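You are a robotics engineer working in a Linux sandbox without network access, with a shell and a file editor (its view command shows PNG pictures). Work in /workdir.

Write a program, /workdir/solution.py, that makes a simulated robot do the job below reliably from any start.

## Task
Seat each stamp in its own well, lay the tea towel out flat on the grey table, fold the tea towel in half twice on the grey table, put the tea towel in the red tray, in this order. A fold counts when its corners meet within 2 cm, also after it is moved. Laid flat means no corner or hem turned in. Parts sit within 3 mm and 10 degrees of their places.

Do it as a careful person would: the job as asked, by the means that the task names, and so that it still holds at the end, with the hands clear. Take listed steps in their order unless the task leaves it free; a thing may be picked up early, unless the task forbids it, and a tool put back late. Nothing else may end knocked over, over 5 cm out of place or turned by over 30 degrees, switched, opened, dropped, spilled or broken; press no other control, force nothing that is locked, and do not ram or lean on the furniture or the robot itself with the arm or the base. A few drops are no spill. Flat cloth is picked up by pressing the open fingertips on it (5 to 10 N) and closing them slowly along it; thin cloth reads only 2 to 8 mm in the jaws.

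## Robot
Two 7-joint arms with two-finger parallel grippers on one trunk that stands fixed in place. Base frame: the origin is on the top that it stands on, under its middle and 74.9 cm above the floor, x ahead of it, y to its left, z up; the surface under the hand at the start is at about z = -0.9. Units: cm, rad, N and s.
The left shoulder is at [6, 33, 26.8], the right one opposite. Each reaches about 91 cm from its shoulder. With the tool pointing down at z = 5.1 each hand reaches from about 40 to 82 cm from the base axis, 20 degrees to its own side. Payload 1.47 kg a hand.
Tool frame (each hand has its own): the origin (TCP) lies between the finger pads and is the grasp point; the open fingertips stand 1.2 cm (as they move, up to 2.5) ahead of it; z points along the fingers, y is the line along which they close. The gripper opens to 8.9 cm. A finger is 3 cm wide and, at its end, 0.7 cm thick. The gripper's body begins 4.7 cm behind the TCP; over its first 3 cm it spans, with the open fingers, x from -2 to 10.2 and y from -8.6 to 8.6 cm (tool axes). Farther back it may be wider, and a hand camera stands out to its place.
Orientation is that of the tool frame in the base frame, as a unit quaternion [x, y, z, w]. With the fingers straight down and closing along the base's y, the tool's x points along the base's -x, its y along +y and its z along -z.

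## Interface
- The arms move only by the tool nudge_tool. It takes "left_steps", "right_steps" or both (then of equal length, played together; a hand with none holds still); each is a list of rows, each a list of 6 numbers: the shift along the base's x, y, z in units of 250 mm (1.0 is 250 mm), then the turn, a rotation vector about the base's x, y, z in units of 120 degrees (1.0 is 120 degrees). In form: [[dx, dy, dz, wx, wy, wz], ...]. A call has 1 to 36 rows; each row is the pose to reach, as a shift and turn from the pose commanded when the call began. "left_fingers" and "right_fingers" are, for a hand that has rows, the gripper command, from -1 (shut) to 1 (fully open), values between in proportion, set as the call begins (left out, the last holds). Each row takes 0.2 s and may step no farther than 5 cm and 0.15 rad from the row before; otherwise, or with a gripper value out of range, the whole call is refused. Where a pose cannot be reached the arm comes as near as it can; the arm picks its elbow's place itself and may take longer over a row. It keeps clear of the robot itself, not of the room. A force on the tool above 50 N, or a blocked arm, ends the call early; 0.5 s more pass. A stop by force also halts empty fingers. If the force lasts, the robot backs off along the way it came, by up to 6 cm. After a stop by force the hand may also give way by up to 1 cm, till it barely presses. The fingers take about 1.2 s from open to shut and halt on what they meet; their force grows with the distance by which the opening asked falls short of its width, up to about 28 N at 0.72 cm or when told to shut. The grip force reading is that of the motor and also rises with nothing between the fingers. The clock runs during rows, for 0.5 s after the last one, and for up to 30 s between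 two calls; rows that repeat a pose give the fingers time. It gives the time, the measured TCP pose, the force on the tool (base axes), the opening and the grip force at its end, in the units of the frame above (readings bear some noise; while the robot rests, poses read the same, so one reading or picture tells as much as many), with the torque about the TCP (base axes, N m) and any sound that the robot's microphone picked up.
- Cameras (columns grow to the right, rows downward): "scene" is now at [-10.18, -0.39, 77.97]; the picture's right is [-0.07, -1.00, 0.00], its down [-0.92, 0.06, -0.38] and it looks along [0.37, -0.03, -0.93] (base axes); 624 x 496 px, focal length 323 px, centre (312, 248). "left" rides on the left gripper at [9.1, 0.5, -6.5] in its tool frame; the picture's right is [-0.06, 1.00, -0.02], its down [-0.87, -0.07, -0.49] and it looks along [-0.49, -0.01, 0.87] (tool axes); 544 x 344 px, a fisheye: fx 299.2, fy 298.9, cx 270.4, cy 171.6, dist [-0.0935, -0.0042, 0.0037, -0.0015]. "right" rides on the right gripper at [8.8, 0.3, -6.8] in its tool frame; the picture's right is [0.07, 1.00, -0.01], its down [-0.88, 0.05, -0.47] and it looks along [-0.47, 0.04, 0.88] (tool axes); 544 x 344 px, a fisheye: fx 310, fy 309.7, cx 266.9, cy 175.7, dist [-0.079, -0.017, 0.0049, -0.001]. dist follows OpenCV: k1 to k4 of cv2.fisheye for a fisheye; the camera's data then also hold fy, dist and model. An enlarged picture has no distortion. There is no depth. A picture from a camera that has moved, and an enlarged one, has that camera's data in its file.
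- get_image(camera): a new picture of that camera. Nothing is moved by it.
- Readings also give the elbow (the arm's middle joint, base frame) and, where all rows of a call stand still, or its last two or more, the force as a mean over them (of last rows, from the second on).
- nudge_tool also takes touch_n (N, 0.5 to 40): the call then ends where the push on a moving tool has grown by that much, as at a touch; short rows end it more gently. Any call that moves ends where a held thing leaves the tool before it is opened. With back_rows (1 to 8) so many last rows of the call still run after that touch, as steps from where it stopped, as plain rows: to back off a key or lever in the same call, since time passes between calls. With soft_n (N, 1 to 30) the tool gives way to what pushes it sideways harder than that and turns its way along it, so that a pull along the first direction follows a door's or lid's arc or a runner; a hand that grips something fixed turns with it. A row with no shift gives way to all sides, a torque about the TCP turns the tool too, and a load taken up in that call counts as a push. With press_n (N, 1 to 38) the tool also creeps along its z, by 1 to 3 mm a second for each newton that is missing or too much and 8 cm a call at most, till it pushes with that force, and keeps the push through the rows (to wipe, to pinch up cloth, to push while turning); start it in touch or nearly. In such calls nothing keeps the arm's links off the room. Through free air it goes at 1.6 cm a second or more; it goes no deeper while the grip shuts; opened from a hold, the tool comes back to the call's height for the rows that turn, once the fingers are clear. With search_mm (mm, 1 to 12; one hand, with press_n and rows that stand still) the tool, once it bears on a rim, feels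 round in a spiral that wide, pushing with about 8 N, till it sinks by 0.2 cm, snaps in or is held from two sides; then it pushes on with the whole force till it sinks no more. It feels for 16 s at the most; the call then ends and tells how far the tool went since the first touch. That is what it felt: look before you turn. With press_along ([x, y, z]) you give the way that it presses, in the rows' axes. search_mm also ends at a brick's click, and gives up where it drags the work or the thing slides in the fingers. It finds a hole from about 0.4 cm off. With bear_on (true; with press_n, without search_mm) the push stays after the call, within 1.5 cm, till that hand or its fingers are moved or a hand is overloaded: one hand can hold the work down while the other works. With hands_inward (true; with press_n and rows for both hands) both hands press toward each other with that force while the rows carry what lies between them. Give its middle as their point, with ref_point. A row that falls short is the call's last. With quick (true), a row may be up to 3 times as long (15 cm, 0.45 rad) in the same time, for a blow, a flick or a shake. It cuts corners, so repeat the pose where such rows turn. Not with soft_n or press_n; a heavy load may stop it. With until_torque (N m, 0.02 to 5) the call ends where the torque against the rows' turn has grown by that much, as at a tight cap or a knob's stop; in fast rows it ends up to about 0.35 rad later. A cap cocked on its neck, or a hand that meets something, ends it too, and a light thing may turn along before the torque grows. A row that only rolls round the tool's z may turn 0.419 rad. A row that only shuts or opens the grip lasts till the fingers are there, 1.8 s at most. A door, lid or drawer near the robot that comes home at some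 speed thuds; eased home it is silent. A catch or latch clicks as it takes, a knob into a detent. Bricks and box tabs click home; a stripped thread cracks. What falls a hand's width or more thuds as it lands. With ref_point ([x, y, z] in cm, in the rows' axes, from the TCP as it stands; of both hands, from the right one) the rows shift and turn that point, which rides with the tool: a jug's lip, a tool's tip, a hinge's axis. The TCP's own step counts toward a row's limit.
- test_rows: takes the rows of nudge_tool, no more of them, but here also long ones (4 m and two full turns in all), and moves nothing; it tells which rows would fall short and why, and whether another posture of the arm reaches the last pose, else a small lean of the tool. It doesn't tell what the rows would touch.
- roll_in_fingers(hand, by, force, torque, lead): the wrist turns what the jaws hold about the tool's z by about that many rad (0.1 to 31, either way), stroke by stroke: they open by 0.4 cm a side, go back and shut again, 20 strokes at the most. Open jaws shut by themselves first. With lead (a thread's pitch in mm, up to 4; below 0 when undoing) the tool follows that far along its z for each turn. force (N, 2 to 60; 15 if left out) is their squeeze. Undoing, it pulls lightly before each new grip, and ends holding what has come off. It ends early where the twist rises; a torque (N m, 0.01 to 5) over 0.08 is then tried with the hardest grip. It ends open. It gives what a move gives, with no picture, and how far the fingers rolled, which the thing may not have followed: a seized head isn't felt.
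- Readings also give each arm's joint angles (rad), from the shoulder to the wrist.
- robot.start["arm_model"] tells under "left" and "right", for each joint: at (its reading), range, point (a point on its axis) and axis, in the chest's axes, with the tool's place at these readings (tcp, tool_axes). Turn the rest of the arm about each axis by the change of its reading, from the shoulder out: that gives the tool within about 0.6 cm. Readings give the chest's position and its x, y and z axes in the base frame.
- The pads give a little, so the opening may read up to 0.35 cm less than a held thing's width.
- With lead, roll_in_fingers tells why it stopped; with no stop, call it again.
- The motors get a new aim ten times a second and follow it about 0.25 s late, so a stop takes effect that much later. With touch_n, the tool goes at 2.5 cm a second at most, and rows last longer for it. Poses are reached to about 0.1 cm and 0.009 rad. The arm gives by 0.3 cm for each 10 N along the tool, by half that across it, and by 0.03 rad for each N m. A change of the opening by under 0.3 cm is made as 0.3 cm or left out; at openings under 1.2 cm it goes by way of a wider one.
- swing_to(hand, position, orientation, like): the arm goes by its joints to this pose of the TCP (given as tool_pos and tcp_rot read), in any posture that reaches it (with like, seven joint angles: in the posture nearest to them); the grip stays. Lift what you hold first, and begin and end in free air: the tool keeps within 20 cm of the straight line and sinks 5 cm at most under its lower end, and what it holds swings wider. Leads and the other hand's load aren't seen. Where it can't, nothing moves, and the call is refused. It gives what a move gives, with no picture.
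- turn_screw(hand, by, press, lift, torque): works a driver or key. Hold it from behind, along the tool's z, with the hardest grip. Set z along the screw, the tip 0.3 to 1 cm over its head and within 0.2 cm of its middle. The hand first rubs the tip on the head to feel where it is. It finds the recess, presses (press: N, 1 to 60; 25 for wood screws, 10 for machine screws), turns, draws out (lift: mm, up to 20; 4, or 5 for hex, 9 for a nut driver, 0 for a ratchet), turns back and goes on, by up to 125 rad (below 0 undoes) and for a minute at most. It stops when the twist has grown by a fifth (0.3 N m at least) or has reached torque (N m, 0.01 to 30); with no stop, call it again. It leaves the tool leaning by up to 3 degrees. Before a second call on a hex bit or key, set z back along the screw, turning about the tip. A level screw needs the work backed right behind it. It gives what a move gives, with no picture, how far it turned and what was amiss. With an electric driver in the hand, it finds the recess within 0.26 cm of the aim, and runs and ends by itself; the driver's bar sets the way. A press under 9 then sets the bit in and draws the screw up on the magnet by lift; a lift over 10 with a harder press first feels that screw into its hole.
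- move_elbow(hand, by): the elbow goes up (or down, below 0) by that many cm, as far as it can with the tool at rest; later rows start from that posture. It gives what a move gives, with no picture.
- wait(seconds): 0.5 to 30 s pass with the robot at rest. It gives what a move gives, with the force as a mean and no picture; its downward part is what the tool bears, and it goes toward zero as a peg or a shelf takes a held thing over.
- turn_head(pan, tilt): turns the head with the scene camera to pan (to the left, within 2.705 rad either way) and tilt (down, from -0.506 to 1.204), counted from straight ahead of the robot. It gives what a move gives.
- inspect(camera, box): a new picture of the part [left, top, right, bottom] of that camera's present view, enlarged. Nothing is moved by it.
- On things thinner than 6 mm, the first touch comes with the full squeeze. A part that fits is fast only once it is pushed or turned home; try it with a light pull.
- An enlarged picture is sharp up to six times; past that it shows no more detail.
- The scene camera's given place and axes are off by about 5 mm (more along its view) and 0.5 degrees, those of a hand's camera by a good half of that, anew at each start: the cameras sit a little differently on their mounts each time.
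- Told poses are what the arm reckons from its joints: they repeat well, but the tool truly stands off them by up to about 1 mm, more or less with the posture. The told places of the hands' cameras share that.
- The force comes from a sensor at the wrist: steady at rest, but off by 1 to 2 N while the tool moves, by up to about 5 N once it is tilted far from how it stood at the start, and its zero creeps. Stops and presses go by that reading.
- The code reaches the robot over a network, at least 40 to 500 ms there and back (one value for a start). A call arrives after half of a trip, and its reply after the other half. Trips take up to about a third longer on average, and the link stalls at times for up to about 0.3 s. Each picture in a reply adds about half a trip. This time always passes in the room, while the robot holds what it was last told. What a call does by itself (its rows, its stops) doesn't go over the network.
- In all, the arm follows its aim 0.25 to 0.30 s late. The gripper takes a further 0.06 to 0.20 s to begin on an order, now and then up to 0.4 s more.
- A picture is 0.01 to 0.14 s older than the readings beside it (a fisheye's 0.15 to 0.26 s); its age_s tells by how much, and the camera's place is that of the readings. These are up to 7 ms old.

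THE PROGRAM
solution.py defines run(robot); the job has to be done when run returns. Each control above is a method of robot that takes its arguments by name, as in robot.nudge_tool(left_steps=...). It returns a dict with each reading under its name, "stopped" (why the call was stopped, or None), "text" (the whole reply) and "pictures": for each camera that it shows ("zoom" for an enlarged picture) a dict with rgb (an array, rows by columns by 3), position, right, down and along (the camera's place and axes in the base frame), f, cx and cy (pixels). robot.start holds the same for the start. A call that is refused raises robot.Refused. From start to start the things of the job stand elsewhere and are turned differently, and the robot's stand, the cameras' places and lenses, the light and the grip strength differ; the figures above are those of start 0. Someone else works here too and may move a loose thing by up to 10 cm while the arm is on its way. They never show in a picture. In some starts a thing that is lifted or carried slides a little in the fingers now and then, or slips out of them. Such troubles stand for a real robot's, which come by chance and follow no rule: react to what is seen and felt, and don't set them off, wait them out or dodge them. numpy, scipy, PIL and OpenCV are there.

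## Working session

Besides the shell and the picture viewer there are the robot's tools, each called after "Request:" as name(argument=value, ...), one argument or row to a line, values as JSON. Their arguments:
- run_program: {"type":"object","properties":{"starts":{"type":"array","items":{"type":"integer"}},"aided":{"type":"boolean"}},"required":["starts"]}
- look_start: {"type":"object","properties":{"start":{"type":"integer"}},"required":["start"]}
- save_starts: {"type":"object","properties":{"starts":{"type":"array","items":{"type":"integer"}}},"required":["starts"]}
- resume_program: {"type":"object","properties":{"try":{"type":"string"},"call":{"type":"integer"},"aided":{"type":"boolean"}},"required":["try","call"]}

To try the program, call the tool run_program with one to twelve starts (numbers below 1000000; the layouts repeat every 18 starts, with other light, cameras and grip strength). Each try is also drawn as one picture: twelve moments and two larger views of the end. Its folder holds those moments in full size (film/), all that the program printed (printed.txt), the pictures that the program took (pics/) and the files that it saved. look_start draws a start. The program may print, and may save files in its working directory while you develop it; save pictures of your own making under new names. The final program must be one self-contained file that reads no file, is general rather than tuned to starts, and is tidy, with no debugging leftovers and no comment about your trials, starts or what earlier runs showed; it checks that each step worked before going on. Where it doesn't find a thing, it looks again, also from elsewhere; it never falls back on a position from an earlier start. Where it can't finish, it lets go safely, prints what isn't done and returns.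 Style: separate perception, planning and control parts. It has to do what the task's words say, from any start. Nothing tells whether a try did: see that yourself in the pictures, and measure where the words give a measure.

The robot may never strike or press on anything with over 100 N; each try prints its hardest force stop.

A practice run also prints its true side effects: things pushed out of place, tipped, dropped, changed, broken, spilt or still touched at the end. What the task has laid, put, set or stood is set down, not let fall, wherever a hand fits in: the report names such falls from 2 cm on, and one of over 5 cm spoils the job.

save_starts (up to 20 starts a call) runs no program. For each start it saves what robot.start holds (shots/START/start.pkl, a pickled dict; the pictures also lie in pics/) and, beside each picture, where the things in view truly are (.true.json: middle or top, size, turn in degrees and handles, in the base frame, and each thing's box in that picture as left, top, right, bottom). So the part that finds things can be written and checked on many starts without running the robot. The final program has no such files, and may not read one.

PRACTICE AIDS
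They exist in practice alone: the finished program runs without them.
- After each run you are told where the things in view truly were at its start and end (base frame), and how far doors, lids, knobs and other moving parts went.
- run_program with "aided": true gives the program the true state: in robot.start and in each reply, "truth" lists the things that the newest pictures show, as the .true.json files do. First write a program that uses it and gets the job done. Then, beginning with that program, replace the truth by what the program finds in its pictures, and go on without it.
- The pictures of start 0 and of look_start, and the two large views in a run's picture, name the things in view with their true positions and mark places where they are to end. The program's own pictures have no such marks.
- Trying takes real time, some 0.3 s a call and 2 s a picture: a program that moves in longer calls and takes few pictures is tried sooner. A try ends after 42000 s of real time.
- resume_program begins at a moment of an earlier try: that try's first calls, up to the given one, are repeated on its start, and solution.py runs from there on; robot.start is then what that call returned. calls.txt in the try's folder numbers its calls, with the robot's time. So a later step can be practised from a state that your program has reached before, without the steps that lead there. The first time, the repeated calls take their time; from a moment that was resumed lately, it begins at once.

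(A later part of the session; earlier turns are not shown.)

Request:
run_program(
  starts=[72,73,74,75,76,77,78,79,80,81,82,83],
  aided=true,
)

```text
start 72: the program ran to its end; ended at 466 s after 262 calls; force stops 0; side effects: none; picture: runs/042_start72/film.png
truly, at the start (base frame, cm): yellow star stamp middle [43.3, -37.0, 1.5], turned -107.0 degrees; green triangle stamp middle [55.4, -27.8, 0.9], turned 21.0 degrees; red round stamp middle [46.7, -48.6, 1.5], turned -44.0 degrees; blue square stamp middle [51.2, -38.5, 1.5], turned 173.0 degrees; teal hexagon stamp middle [43.4, -27.2, 1.2], turned -131.0 degrees; pink heart stamp middle [43.1, -43.0, 1.5], turned -142.0 degrees; tea towel middle [33.8, -5.0, 1.4], its own corners [[20.1, -6.8, -0.8], [34.8, -9.8, -0.8], [43.3, 0.2, -0.8], [29.3, -6.7, 5.5]], 21% lying open; grey table top [21.6, -2.6, -0.9], turned -93.0 degrees; red tray top [43.3, 22.5, -0.5], turned -76.0 degrees; grey project board middle [39.6, -37.8, -0.4], turned 75.0 degrees; wooden stamp holder middle [33.4, -36.2, 0.4], turned 75.0 degrees; red tray middle [43.3, 22.5, 0.6], turned 104.0 degrees
truly, at the end (base frame, cm): yellow star stamp middle [29.6, -40.0, 2.0], turned -140.0 degrees; green triangle stamp middle [30.1, -34.8, 2.0], turned 75.0 degrees; red round stamp middle [31.9, -30.1, 2.0], turned -41.0 degrees; blue square stamp middle [34.3, -41.1, 2.0], turned 167.0 degrees; teal hexagon stamp middle [35.5, -36.2, 2.0], turned -100.0 degrees; pink heart stamp middle [36.8, -31.3, 2.0], turned 77.0 degrees; tea towel middle [33.8, -5.0, 1.4], its own corners [[20.1, -6.8, -0.8], [34.8, -9.8, -0.8], [43.3, 0.2, -0.8], [29.3, -6.7, 5.5]], 21% lying open; grey table top [21.6, -2.6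, -0.9], turned -93.0 degrees; red tray top [43.3, 22.5, -0.5], turned -76.0 degrees; red tray middle [43.3, 22.5, 0.6], turned 104.0 degrees; grey project board middle [39.5, -36.9, -0.4], turned 76.0 degrees; wooden stamp holder middle [33.1, -35.6, 0.4], turned 76.0 degrees

start 73: the program ran to its end; ended at 12 s after 7 calls; force stops 0; side effects: none; picture: runs/042_start73/film.png
truly, at the start (base frame, cm): yellow star stamp middle [42.1, -38.3, 2.0], turned 102.0 degrees; green triangle stamp middle [56.6, -28.7, 1.4], turned -71.0 degrees; red round stamp middle [44.3, -45.3, 2.0], turned 54.0 degrees; blue square stamp middle [47.6, -29.3, 2.0], turned 0.0 degrees; teal hexagon stamp middle [41.4, -30.6, 2.0], turned 18.0 degrees; pink heart stamp middle [54.4, -41.9, 2.0], turned 113.0 degrees; tea towel middle [36.3, 5.9, 1.3], its own corners [[22.9, 2.3, -0.5], [39.0, 1.6, -0.5], [46.1, 12.9, -0.5], [31.4, 5.8, 3.9]], 23% lying open; grey table top [19.7, -2.9, -0.6], turned -90.0 degrees; red tray top [38.5, 32.2, -0.2], turned -90.0 degrees; wooden stamp holder middle [32.7, -39.7, 1.1], turned 102.0 degrees; grey project board middle [39.2, -38.3, -0.1], turned 102.0 degrees
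truly, at the end (base frame, cm): yellow star stamp middle [42.1, -38.3, 2.0], turned 102.0 degrees; green triangle stamp middle [56.6, -28.7, 1.4], turned -71.0 degrees; red round stamp middle [44.3, -45.3, 2.0], turned 54.0 degrees; blue square stamp middle [47.6, -29.3, 2.0], turned 0.0 degrees; teal hexagon stamp middle [41.4, -30.6, 2.0], turned 18.0 degrees; pink heart stamp middle [54.4, -41.9, 2.0], turned 113.0 degrees; tea towel middle [36.3, 5.9, 1.3], its own corners [[22.9, 2.3, -0.5], [39.0, 1.6, -0.5], [46.1, 12.9, -0.5], [31.4, 5.8, 3.9]], 23% lying open; grey table top [19.7, -2.9, -0.6], turned -90.0 degrees; red tray top [38.5, 32.2, -0.2], turned -90.0 degrees; red tray middle [38.5, 32.2, 0.8], turned 90.0 degrees; grey project board middle [39.2, -38.3, -0.1], turned 102.0 degrees; wooden stamp holder middle [32.7, -39.7, 1.1], turned 102.0 degrees

start 74: the program ran to its end; ended at 549 s after 382 calls; force stops 0; side effects: none; picture: runs/042_start74/film.png
truly, at the start (base frame, cm): yellow star stamp middle [49.7, -34.0, 2.2], turned 21.0 degrees; green triangle stamp middle [58.6, -19.7, 1.9], turned 123.0 degrees; red round stamp middle [49.4, -40.4, 2.2], turned -21.0 degrees; blue square stamp middle [57.6, -31.6, 2.2], turned -57.0 degrees; teal hexagon stamp middle [51.3, -19.8, 1.9], turned -162.0 degrees; pink heart stamp middle [59.4, -39.6, 2.2], turned 71.0 degrees; tea towel middle [39.2, 2.0, 1.4], its own corners [[27.4, -6.5, -0.3], [43.1, -2.3, -0.3], [45.6, 11.1, -0.3], [32.5, 9.3, -0.1]], 27% lying open; grey table top [21.4, 0.0, -0.4], turned -84.0 degrees; red tray top [35.9, 33.0, 0.0], turned -75.0 degrees; wooden stamp holder middle [37.9, -35.3, 0.9], turned 105.0 degrees; grey project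 board middle [44.7, -33.5, 0.1], turned 105.0 degrees; red tray middle [35.9, 33.0, 1.0], turned 105.0 degrees
truly, at the end (base frame, cm): yellow star stamp middle [36.5, -41.3, 2.8], turned 105.0 degrees; green triangle stamp middle [34.8, -36.2, 2.8], turned 105.0 degrees; red round stamp middle [33.8, -30.8, 2.8], turned -18.0 degrees; blue square stamp middle [41.9, -39.9, 2.8], turned -75.0 degrees; teal hexagon stamp middle [40.6, -34.6, 2.8], turned -135.0 degrees; pink heart stamp middle [39.2, -29.3, 2.8], turned 104.0 degrees; tea towel middle [39.2, 2.0, 1.4], its own corners [[27.4, -6.5, -0.3], [43.1, -2.3, -0.3], [45.6, 11.1, -0.3], [32.5, 9.3, -0.1]], 27% lying open; grey table top [21.4, 0.0, -0.4], turned -84.0 degrees; red tray top [35.9, 33.0, 0.0], turned -75.0 degrees; grey project board middle [44.7, -33.5, 0.1], turned 105.0 degrees; wooden stamp holder middle [37.9, -35.3, 0.9], turned 105.0 degrees; red tray middle [35.9, 33.0, 1.0], turned 105.0 degrees

start 75: the program ran to its end; ended at 356 s after 230 calls; force stops 0; side effects: none; picture: runs/042_start75/film.png
truly, at the start (base frame, cm): yellow star stamp middle [42.0, -31.4, 2.3], turned 24.0 degrees; green triangle stamp middle [45.5, -36.9, 2.3], turned -91.0 degrees; red round stamp middle [42.4, -50.4, 2.0], turned -88.0 degrees; blue square stamp middle [41.7, -42.7, 2.3], turned 169.0 degrees; teal hexagon stamp middle [51.8, -30.4, 2.3], turned -17.0 degrees; pink heart stamp middle [49.0, -47.4, 2.3], turned 177.0 degrees; tea towel middle [38.0, -3.7, 1.7], its own corners [[25.7, -9.8, -0.1], [41.3, -8.3, -0.1], [44.9, 5.1, -0.1], [31.4, 1.8, 0.3]], 26% lying open; grey table top [17.4, -5.0, -0.2], turned -89.0 degrees; red tray top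 [36.5, 29.9, 0.2], turned -86.0 degrees; wooden stamp holder middle [31.7, -38.5, 1.3], turned 89.0 degrees; grey project board middle [38.0, -38.6, 0.3], turned 89.0 degrees
truly, at the end (base frame, cm): yellow star stamp middle [28.9, -44.1, 3.0], turned -127.0 degrees; green triangle stamp middle [29.2, -37.9, 3.0], turned -32.0 degrees; red round stamp middle [29.1, -32.9, 3.0], turned -91.0 degrees; blue square stamp middle [34.2, -44.1, 3.2], turned 179.0 degrees; teal hexagon stamp middle [34.3, -38.5, 3.2], turned -32.0 degrees; pink heart stamp middle [34.6, -33.1, 3.2], turned 89.0 degrees; tea towel middle [38.0, -3.7, 1.7], its own corners [[25.7, -9.8, -0.1], [41.3, -8.3, -0.1], [44.9, 5.1, -0.1], [31.4, 1.8, 0.3]], 26% lying open; grey table top [17.4, -5.0, -0.2], turned -89.0 degrees; red tray top [36.5, 29.9, 0.2], turned -86.0 degrees; red tray middle [36.5, 29.9, 1.3], turned 94.0 degrees; grey project board middle [38.0, -38.6, 0.3], turned 89.0 degrees; wooden stamp holder middle [31.7, -38.5, 1.3], turned 89.0 degrees; dauber middle [42.8, 68.6, 2.5], turned -89.0 degrees

start 76: the program ran to its end; ended at 484 s after 293 calls; force stops 0; side effects: none; picture: runs/042_start76/film.png
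truly, at the start (base frame, cm): yellow star stamp middle [41.8, -48.9, 1.9], turned 172.0 degrees; green triangle stamp middle [41.2, -27.4, 2.3], turned 42.0 degrees; red round stamp middle [43.4, -41.4, 2.3], turned -165.0 degrees; blue square stamp middle [54.6, -38.5, 2.3], turned -65.0 degrees; teal hexagon stamp middle [54.2, -28.6, 2.3], turned -143.0 degrees; pink heart stamp middle [55.2, -47.7, 1.7], turned -115.0 degrees; tea towel middle [38.8, -6.3, 1.9], its own corners [[24.3, -9.8, 0.0], [41.5, -11.2, 0.0], [48.3, 0.5, 0.0], [35.0, -0.5, 0.1]], 23% lying open; grey table top [22.4, -1.8, -0.1], turned -94.0 degrees; red tray top [41.0, 23.9, 0.3], turned -87.0 degrees; grey project board middle [40.0, -36.9, 0.4], turned 94.0 degrees; wooden stamp holder middle [32.8, -37.4, 1.2], turned 94.0 degrees; red tray middle [41.0, 23.9, 1.4], turned 93.0 degrees
truly, at the end (base frame, cm): yellow star stamp middle [31.0, -42.4, 2.9], turned 166.0 degrees; green triangle stamp middle [30.2, -37.3, 2.9], turned 94.0 degrees; red round stamp middle [30.3, -32.1, 2.9], turned -168.0 degrees; blue square stamp middle [36.0, -41.9, 2.9], turned -86.0 degrees; teal hexagon stamp middle [35.7, -36.9, 2.9], turned -146.0 degrees; pink heart stamp middle [35.5, -31.8, 2.9], turned 94.0 degrees; tea towel middle [38.8, -6.3, 1.9], its own corners [[24.3, -9.8, 0.0], [41.5, -11.2, 0.0], [48.3, 0.5, 0.0], [35.0, -0.5, 0.1]], 23% lying open; grey table top [22.4, -1.8, -0.1], turned -94.0 degrees; red tray top [41.0, 23.9, 0.3], turned -87.0 degrees; red tray middle [41.0, 23.9, 1.4], turned 93.0 degrees; grey project board middle [40.3, -36.8, 0.4], turned 94.0 degrees; wooden stamp holder middle [33.2, -37.0, 1.2], turned 94.0 degrees

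start 77: the program ran to its end; ended at 536 s after 285 calls; force stops 0; side effects: none; picture: runs/042_start77/film.png
truly, at the start (base frame, cm): yellow star stamp middle [42.9, -33.9, 1.7], turned 98.0 degrees; green triangle stamp middle [46.4, -44.1, 1.7], turned -27.0 degrees; red round stamp middle [44.5, -38.9, 1.7], turned 155.0 degrees; blue square stamp middle [51.3, -44.1, 1.7], turned 30.0 degrees; teal hexagon stamp middle [52.2, -35.2, 1.7], turned 96.0 degrees; pink heart stamp middle [54.3, -46.7, 1.7], turned -57.0 degrees; tea towel middle [31.9, -6.5, 0.9], its own corners [[17.9, -12.1, -0.9], [33.5, -11.4, -0.8], [42.2, 0.8, -0.9], [24.5, -0.9, -0.7]], 26% lying open; grey table top [18.4, -6.3, -0.9], turned -90.0 degrees; red tray top [38.6, 23.5, -0.5], turned -103.0 degrees; grey project board middle [38.4, -41.1, -0.4], turned 105.0 degrees; wooden stamp holder middle [31.3, -43.0, 0.8], turned 105.0 degrees; red tray middle [38.6, 23.5, 0.6], turned 77.0 degrees
truly, at the end (base frame, cm): yellow star stamp middle [29.5, -49.1, 2.7], turned 103.0 degrees; green triangle stamp middle [28.7, -42.9, 2.7], turned -18.0 degrees; red round stamp middle [27.2, -37.9, 2.7], turned 154.0 degrees; blue square stamp middle [35.2, -47.8, 2.7], turned 12.0 degrees; teal hexagon stamp middle [33.9, -42.2, 2.7], turned 43.0 degrees; pink heart stamp middle [32.8, -36.6, 2.7], turned 101.0 degrees; tea towel middle [31.9, -6.5, 0.9], its own corners [[17.9, -12.1, -0.9], [33.5, -11.4, -0.8], [42.2, 0.8, -0.9], [24.5, -0.9, -0.7]], 26% lying open; grey table top [18.4, -6.3, -0.9], turned -90.0 degrees; red tray top [38.6, 23.5, -0.5], turned -103.0 degrees; red tray middle [38.6, 23.5, 0.6], turned 77.0 degrees; grey project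 board middle [38.5, -41.1, -0.4], turned 105.0 degrees; wooden stamp holder middle [31.2, -42.8, 0.8], turned 102.0 degrees; dauber middle [44.9, 66.9, 1.7], turned -90.0 degrees

start 78: the program ran to its end; ended at 835 s after 539 calls; force stops 0; side effects: block triangle on the floor; picture: runs/042_start78/film.png
truly, at the start (base frame, cm): yellow star stamp middle [47.5, -40.0, 1.9], turned -80.0 degrees; green triangle stamp middle [55.0, -26.3, 1.3], turned 37.0 degrees; red round stamp middle [44.9, -45.6, 1.9], turned 6.0 degrees; blue square stamp middle [44.5, -35.4, 1.9], turned -171.0 degrees; teal hexagon stamp middle [42.0, -25.0, 1.3], turned -167.0 degrees; pink heart stamp middle [54.6, -47.6, 1.3], turned -46.0 degrees; tea towel middle [36.6, 2.1, 1.5], its own corners [[22.9, -2.1, -0.5], [39.3, -3.5, -0.5], [46.2, 9.2, -0.5], [30.8, 5.6, -0.5]], 24% lying open; grey table top [21.7, -0.2, -0.6], turned -93.0 degrees; red tray top [41.6, 27.7, -0.2], turned -78.0 degrees; wooden stamp holder middle [33.4, -35.4, 1.1], turned 80.0 degrees; grey project board middle [39.9, -36.3, 0.0], turned 80.0 degrees; red tray middle [41.6, 27.7, 0.9], turned 102.0 degrees
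truly, at the end (base frame, cm): yellow star stamp middle [30.3, -40.0, 2.9], turned -65.0 degrees; green triangle stamp middle [96.8, -24.6, -73.8], turned 107.0 degrees; red round stamp middle [32.0, -29.9, 2.9], turned 5.0 degrees; blue square stamp middle [35.2, -41.1, 2.9], turned 170.0 degrees; teal hexagon stamp middle [36.1, -35.9, 2.9], turned -160.0 degrees; pink heart stamp middle [37.3, -30.9, 2.9], turned 79.0 degrees; tea towel middle [36.6, 2.1, 1.5], its own corners [[22.9, -2.1, -0.5], [39.3, -3.5, -0.5], [46.2, 9.2, -0.5], [30.8, 5.6, -0.5]], 24% lying open; grey table top [21.7, -0.2, -0.6], turned -93.0 degrees; red tray top [41.6, 27.7, -0.2], turned -78.0 degrees; wooden stamp holder middle [33.7, -35.5, 1.1], turned 79.0 degrees; grey project board middle [40.0, -36.3, 0.0], turned 80.0 degrees; red tray middle [41.6, 27.7, 0.9], turned 102.0 degrees

start 79: the program ran to its end; ended at 350 s after 225 calls; force stops 0; side effects: none; picture: runs/042_start79/film.png
truly, at the start (base frame, cm): yellow star stamp middle [44.3, -30.9, 1.7], turned -177.0 degrees; green triangle stamp middle [55.9, -26.2, 1.0], turned 146.0 degrees; red round stamp middle [43.6, -37.9, 1.7], turned -130.0 degrees; blue square stamp middle [54.2, -35.8, 1.7], turned 77.0 degrees; teal hexagon stamp middle [44.0, -42.8, 1.7], turned 8.0 degrees; pink heart stamp middle [51.0, -41.9, 1.7], turned 76.0 degrees; tea towel middle [31.4, -1.1, 1.5], its own corners [[18.7, -6.5, -0.7], [34.2, -5.1, -0.7], [39.2, 7.2, -0.7], [26.7, 3.7, -0.7]], 20% lying open; grey table top [20.1, -3.5, -0.8], turned -87.0 degrees; red tray top [39.9, 23.5, -0.4], turned -104.0 degrees; wooden stamp holder middle [33.4, -39.0, 0.5], turned 98.0 degrees; grey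 project board middle [40.4, -38.0, -0.2], turned 98.0 degrees; red tray middle [39.9, 23.5, 0.6], turned 76.0 degrees
truly, at the end (base frame, cm): yellow star stamp middle [31.7, -44.2, 2.2], turned -46.0 degrees; green triangle stamp middle [31.3, -39.7, 2.2], turned -142.0 degrees; red round stamp middle [30.3, -34.1, 2.2], turned -129.0 degrees; blue square stamp middle [36.7, -43.7, 2.2], turned 97.0 degrees; teal hexagon stamp middle [36.0, -38.6, 2.2], turned 38.0 degrees; pink heart stamp middle [35.5, -33.5, 2.2], turned 97.0 degrees; tea towel middle [31.4, -1.1, 1.5], its own corners [[18.7, -6.5, -0.7], [34.2, -5.1, -0.7], [39.2, 7.2, -0.7], [26.7, 3.7, -0.7]], 20% lying open; grey table top [20.1, -3.5, -0.8], turned -87.0 degrees; red tray top [39.9, 23.5, -0.4], turned -104.0 degrees; red tray middle [39.9, 23.5, 0.6], turned 76.0 degrees; grey project board middle [40.5, -38.0, -0.2], turned 97.0 degrees; wooden stamp holder middle [33.5, -38.9, 0.5], turned 97.0 degrees

start 80: the program ran to its end; ended at 394 s after 256 calls; force stops 0; side effects: none; picture: runs/042_start80/film.png
truly, at the start (base frame, cm): yellow star stamp middle [42.7, -35.4, 2.4], turned 15.0 degrees; green triangle stamp middle [50.7, -36.9, 2.4], turned -59.0 degrees; red round stamp middle [40.7, -50.2, 2.4], turned 71.0 degrees; blue square stamp middle [52.8, -48.7, 2.4], turned -66.0 degrees; teal hexagon stamp middle [52.9, -41.2, 2.4], turned -31.0 degrees; pink heart stamp middle [42.9, -42.4, 2.4], turned 65.0 degrees; tea towel middle [35.5, -10.5, 1.9], its own corners [[22.3, -14.1, -0.1], [34.6, -16.2, 0.0], [44.3, -2.9, -0.1], [31.0, -3.8, 0.0]], 21% lying open; grey table top [21.2, -6.4, -0.2], turned -93.0 degrees; red tray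 top [42.2, 23.5, 0.2], turned -103.0 degrees; wooden stamp holder middle [32.5, -41.5, 1.5], turned 87.0 degrees; grey project board middle [39.6, -41.9, 0.3], turned 87.0 degrees; red tray middle [42.2, 23.5, 1.2], turned 77.0 degrees
truly, at the end (base frame, cm): yellow star stamp middle [29.5, -46.7, 3.4], turned 14.0 degrees; green triangle stamp middle [30.2, -40.7, 3.4], turned -34.0 degrees; red round stamp middle [30.2, -35.6, 3.4], turned 77.0 degrees; blue square stamp middle [35.1, -47.2, 3.4], turned 176.0 degrees; teal hexagon stamp middle [35.5, -41.6, 3.4], turned -33.0 degrees; pink heart stamp middle [35.9, -36.0, 3.4], turned 87.0 degrees; tea towel middle [35.5, -10.5, 1.9], its own corners [[22.3, -14.1, -0.1], [34.6, -16.2, 0.0], [44.3, -2.9, -0.1], [31.0, -3.8, 0.0]], 21% lying open; grey table top [21.2, -6.4, -0.2], turned -93.0 degrees; red tray top [42.2, 23.5, 0.2], turned -103.0 degrees; red tray middle [42.2, 23.5, 1.2], turned 77.0 degrees; grey project board middle [39.7, -41.9, 0.3], turned 87.0 degrees; wooden stamp holder middle [32.7, -41.4, 1.5], turned 87.0 degrees; dauber middle [52.4, 64.9, 2.5], turned -93.0 degrees

start 81: the program ran to its end; ended at 285 s after 203 calls; force stops 0; side effects: none; picture: runs/042_start81/film.png
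truly, at the start (base frame, cm): yellow star stamp middle [48.2, -24.7, 2.1], turned 135.0 degrees; green triangle stamp middle [41.2, -26.3, 2.1], turned -85.0 degrees; red round stamp middle [41.3, -38.6, 2.1], turned -21.0 degrees; blue square stamp middle [48.0, -33.7, 2.1], turned 98.0 degrees; teal hexagon stamp middle [44.2, -20.2, 1.9], turned 154.0 degrees; pink heart stamp middle [51.8, -38.6, 2.1], turned 177.0 degrees; tea towel middle [40.8, 6.3, 1.6], its own corners [[27.7, 0.5, -0.3], [43.6, 2.3, -0.3], [49.1, 14.1, -0.3], [34.0, 6.7, 1.8]], 21% lying open; grey table top [19.3, 3.1, -0.4], turned -90.0 degrees; red tray top [42.4, 31.9, 0.0], turned -87.0 degrees; grey project board middle [38.2, -31.7, 0.2], turned 92.0 degrees; wooden stamp holder middle [31.3, -31.9, 1.0], turned 92.0 degrees; red tray middle [42.4, 31.9, 1.1], turned 93.0 degrees
truly, at the end (base frame, cm): yellow star stamp middle [28.8, -37.4, 2.7], turned 164.0 degrees; green triangle stamp middle [29.0, -31.5, 2.7], turned -28.0 degrees; red round stamp middle [28.6, -26.6, 2.7], turned -20.0 degrees; blue square stamp middle [34.1, -37.1, 2.7], turned 92.0 degrees; teal hexagon stamp middle [34.0, -31.8, 2.7], turned -89.0 degrees; pink heart stamp middle [34.0, -26.5, 2.7], turned 91.0 degrees; tea towel middle [40.8, 6.3, 1.6], its own corners [[27.7, 0.5, -0.3], [43.6, 2.3, -0.3], [49.1, 14.1, -0.3], [34.0, 6.7, 1.8]], 21% lying open; grey table top [19.3, 3.1, -0.4], turned -90.0 degrees; red tray top [42.4, 31.9, 0.0], turned -87.0 degrees; red tray middle [42.4, 31.9, 1.1], turned 93.0 degrees; grey project board middle [38.2, -31.7, 0.2], turned 92.0 degrees; wooden stamp holder middle [31.4, -31.9, 1.0], turned 92.0 degrees

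start 82: the program ran to its end; ended at 374 s after 225 calls; force stops 0; side effects: none; picture: runs/042_start82/film.png
truly, at the start (base frame, cm): yellow star stamp middle [60.6, -44.5, 1.6], turned 72.0 degrees; green triangle stamp middle [60.0, -30.2, 1.6], turned -23.0 degrees; red round stamp middle [51.4, -46.2, 1.6], turned -124.0 degrees; blue square stamp middle [57.8, -39.1, 1.6], turned -34.0 degrees; teal hexagon stamp middle [52.4, -29.2, 1.6], turned -177.0 degrees; pink heart stamp middle [49.3, -36.0, 1.6], turned 121.0 degrees; tea towel middle [38.3, -5.8, 1.1], its own corners [[25.5, -11.7, -0.7], [41.1, -10.2, -0.7], [46.4, 2.0, -0.7], [30.9, -7.3, 2.4]], 23% lying open; grey table top [23.0, -2.7, -0.8], turned -86.0 degrees; red tray top [43.1, 31.4, -0.4], turned -85.0 degrees; wooden stamp holder middle [38.4, -35.7, 0.4], turned 86.0 degrees; grey project board middle [45.7, -36.2, -0.3], turned 86.0 degrees
truly, at the end (base frame, cm): yellow star stamp middle [34.9, -41.1, 2.1], turned 14.0 degrees; green triangle stamp middle [35.5, -35.6, 2.1], turned -33.0 degrees; red round stamp middle [35.5, -31.0, 2.1], turned -120.0 degrees; blue square stamp middle [40.1, -41.5, 2.1], turned -5.0 degrees; teal hexagon stamp middle [40.4, -36.5, 2.1], turned -154.0 degrees; pink heart stamp middle [40.8, -31.3, 2.1], turned 85.0 degrees; tea towel middle [38.3, -5.8, 1.1], its own corners [[25.5, -11.7, -0.7], [41.1, -10.2, -0.7], [46.4, 2.0, -0.7], [30.9, -7.3, 2.4]], 23% lying open; grey table top [23.0, -2.7, -0.8], turned -86.0 degrees; red tray top [43.1, 31.4, -0.4], turned -85.0 degrees; red tray middle [43.1, 31.4, 0.8], turned 95.0 degrees; grey project board middle [45.7, -36.2, -0.3], turned 86.0 degrees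; wooden stamp holder middle [37.9, -36.3, 0.4], turned 86.0 degrees

start 83: the program ran to its end; ended at 552 s after 389 calls; force stops 1, the hardest at 94 N; side effects: none; picture: runs/042_start83/film.png
truly, at the start (base frame, cm): yellow star stamp middle [49.7, -28.1, 1.8], turned -87.0 degrees; green triangle stamp middle [57.1, -26.5, 1.2], turned -95.0 degrees; red round stamp middle [53.4, -33.3, 1.8], turned -140.0 degrees; blue square stamp middle [58.0, -39.8, 1.5], turned -6.0 degrees; teal hexagon stamp middle [45.0, -46.0, 1.8], turned -116.0 degrees; pink heart stamp middle [52.8, -46.5, 1.8], turned -138.0 degrees; tea towel middle [40.4, 1.9, 1.1], its own corners [[26.6, -3.9, -0.8], [42.4, -3.5, -0.8], [48.3, 9.5, -0.8], [38.3, 7.2, -0.8]], 24% lying open; grey table top [21.0, -2.4, -0.9], turned -89.0 degrees; red tray top [40.6, 27.5, -0.5], turned -88.0 degrees; grey project board middle [40.6, -37.6, -0.4], turned 97.0 degrees; wooden stamp holder middle [33.3, -38.5, 0.7], turned 97.0 degrees; red tray middle [40.6, 27.5, 0.6], turned 92.0 degrees
truly, at the end (base frame, cm): yellow star stamp middle [31.4, -44.8, 2.7], turned -119.0 degrees; green triangle stamp middle [30.8, -39.5, 2.7], turned -143.0 degrees; red round stamp middle [51.2, -31.7, 1.2], turned -62.0 degrees; blue square stamp middle [36.8, -44.0, 2.5], turned 7.0 degrees; teal hexagon stamp middle [36.1, -38.3, 2.5], turned -142.0 degrees; pink heart stamp middle [35.5, -32.6, 2.5], turned 97.0 degrees; tea towel middle [40.4, 1.9, 1.1], its own corners [[26.6, -3.9, -0.8], [42.4, -3.5, -0.8], [48.3, 9.5, -0.8], [38.3, 7.2, -0.8]], 24% lying open; grey table top [21.0, -2.4, -0.9], turned -89.0 degrees; red tray top [40.6, 27.5, -0.5], turned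 -88.0 degrees; wooden stamp holder middle [33.2, -38.6, 0.7], turned 97.0 degrees; grey project board middle [40.5, -37.7, -0.4], turned 97.0 degrees; red tray middle [40.6, 27.5, 0.6], turned 92.0 degrees
```

```bash
cd /workdir && wc -l src/*.py && for s in 73 83 78; do echo "== $s"; cat runs/042_start$s/printed.txt | tail -20 | cut -c1-250; done; cat dev/e24.py
```

```text
   329 src/a_base.py
   260 src/b_see.py
   276 src/c_stamps.py
   194 src/d_towel.py
    77 src/f_plan.py
   130 src/g_plan.py
   269 src/h_job.py
   528 src/i_towel.py
    49 src/z_run.py
  2112 total
== 73
== 83
== 78
# stamps only; one stamp is laid on its side on purpose, mostly on the holder
def run(robot):
    try:
        job = Job(robot); b, S = job.bench, job.stamps
        k = int(np.asarray(robot.start["pictures"]["scene"]["rgb"], np.int64).sum() % 1009); rng = np.random.default_rng(k)
        victim = SHAPES[k % 6]; final_yaw = rng.uniform(-3, 3); on_holder = rng.random() < 0.7; after = rng.integers(0, 4) if on_holder else 5
        log("VICTIM", victim.name, round(final_yaw, 1), on_holder, after)
        aw, place0, state = awkwardness, Stamps._place, []
        globals()["awkwardness"] = lambda shape, *a: (9 if len(S.seated) < after else -9, 0) if shape is victim and not state else aw(shape, *a)
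        def place(self, shape, stamp, well, spare, knobs, tries):
            if shape is not victim or state: return place0(self, shape, stamp, well, spare, knobs, tries)
            state.append(1); arms, over, hand = self.arms, b.over, "right"
            self._pick(shape, stamp, stamp._replace(lean=np.zeros(2)))
            arms.move({hand: [arms.shifted(hand, 5 * UP), Pose(over(spare, 10), np.pi / 2), Pose(over(spare - (0, 3), 6), np.pi / 2, (0, 1.3))]}, step=2)
            arms.shift([hand], -3.0 * UP, step=0.3, touch_n=2)
            arms.stay([hand], 4.5, rows=4)
            arms.move({hand: [arms.shifted(hand, 5 * UP), Pose(over(spare, 14), 0.0)]}, step=3)
            plan = self._view(over(spare, 2), 18, 0.15, 6, 0.06, opening=4.5)
            t = find_toppled(plan, self._beside_holder(plan)); log("T0", t, thing(NAMES[shape.name]))
            if t:
                arms.move({hand: [Pose(over(t.knob, h), t.yaw) for h in (13, 7.5)]})
                arms.shift([hand], -5.5 * UP, step=0.4, touch_n=3); arms.shift([hand], 0.1 * UP); arms.stay([hand], 0)
                goal = self.holder.centre[:2] + turned((3 if after else rng.uniform(-3, 3), rng.uniform(-5, 5)), self.holder.yaw) if on_holder else b.board.point(0.45, rng.uniform(-0.5, 0.5))
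                goal = goal + 2 * direction(final_yaw); az = azimuth(hand, goal)
                arms.move({hand: [Pose(over(t.knob, 9)), Pose(over(goal, 9), az + np.clip(wrap(final_yaw - az), -2.95, 2.95))]}, step=2)
                arms.shift([hand], -7 * UP, step=0.4, touch_n=3); arms.stay([hand], 3.0); arms.shift([hand], 5 * UP)
            raise Toppling()
        class Toppling(Exception): pass
        Stamps._place = place
        def tl(): t = thing(NAMES[victim.name]); return t["centre"], t.get("tilt"), t["yaw"]
        wrap_log(Stamps, "_stand_up", lambda s, r, *a: (s.arms.call("get_image", camera="scene"), log("STOOD", tl())), lambda s, t, spare: log("STAND", round(float(t.score), 1), t.knob, round(float(wrap(t.yaw)), 2), spare, tl()))
        b.get_to_know()
        with suppress(Toppling): S.run()
        S.run(); b.park(); log("END")
    except Exception as e: log("END", repr(e), traceback.format_exc()[-700:])
```

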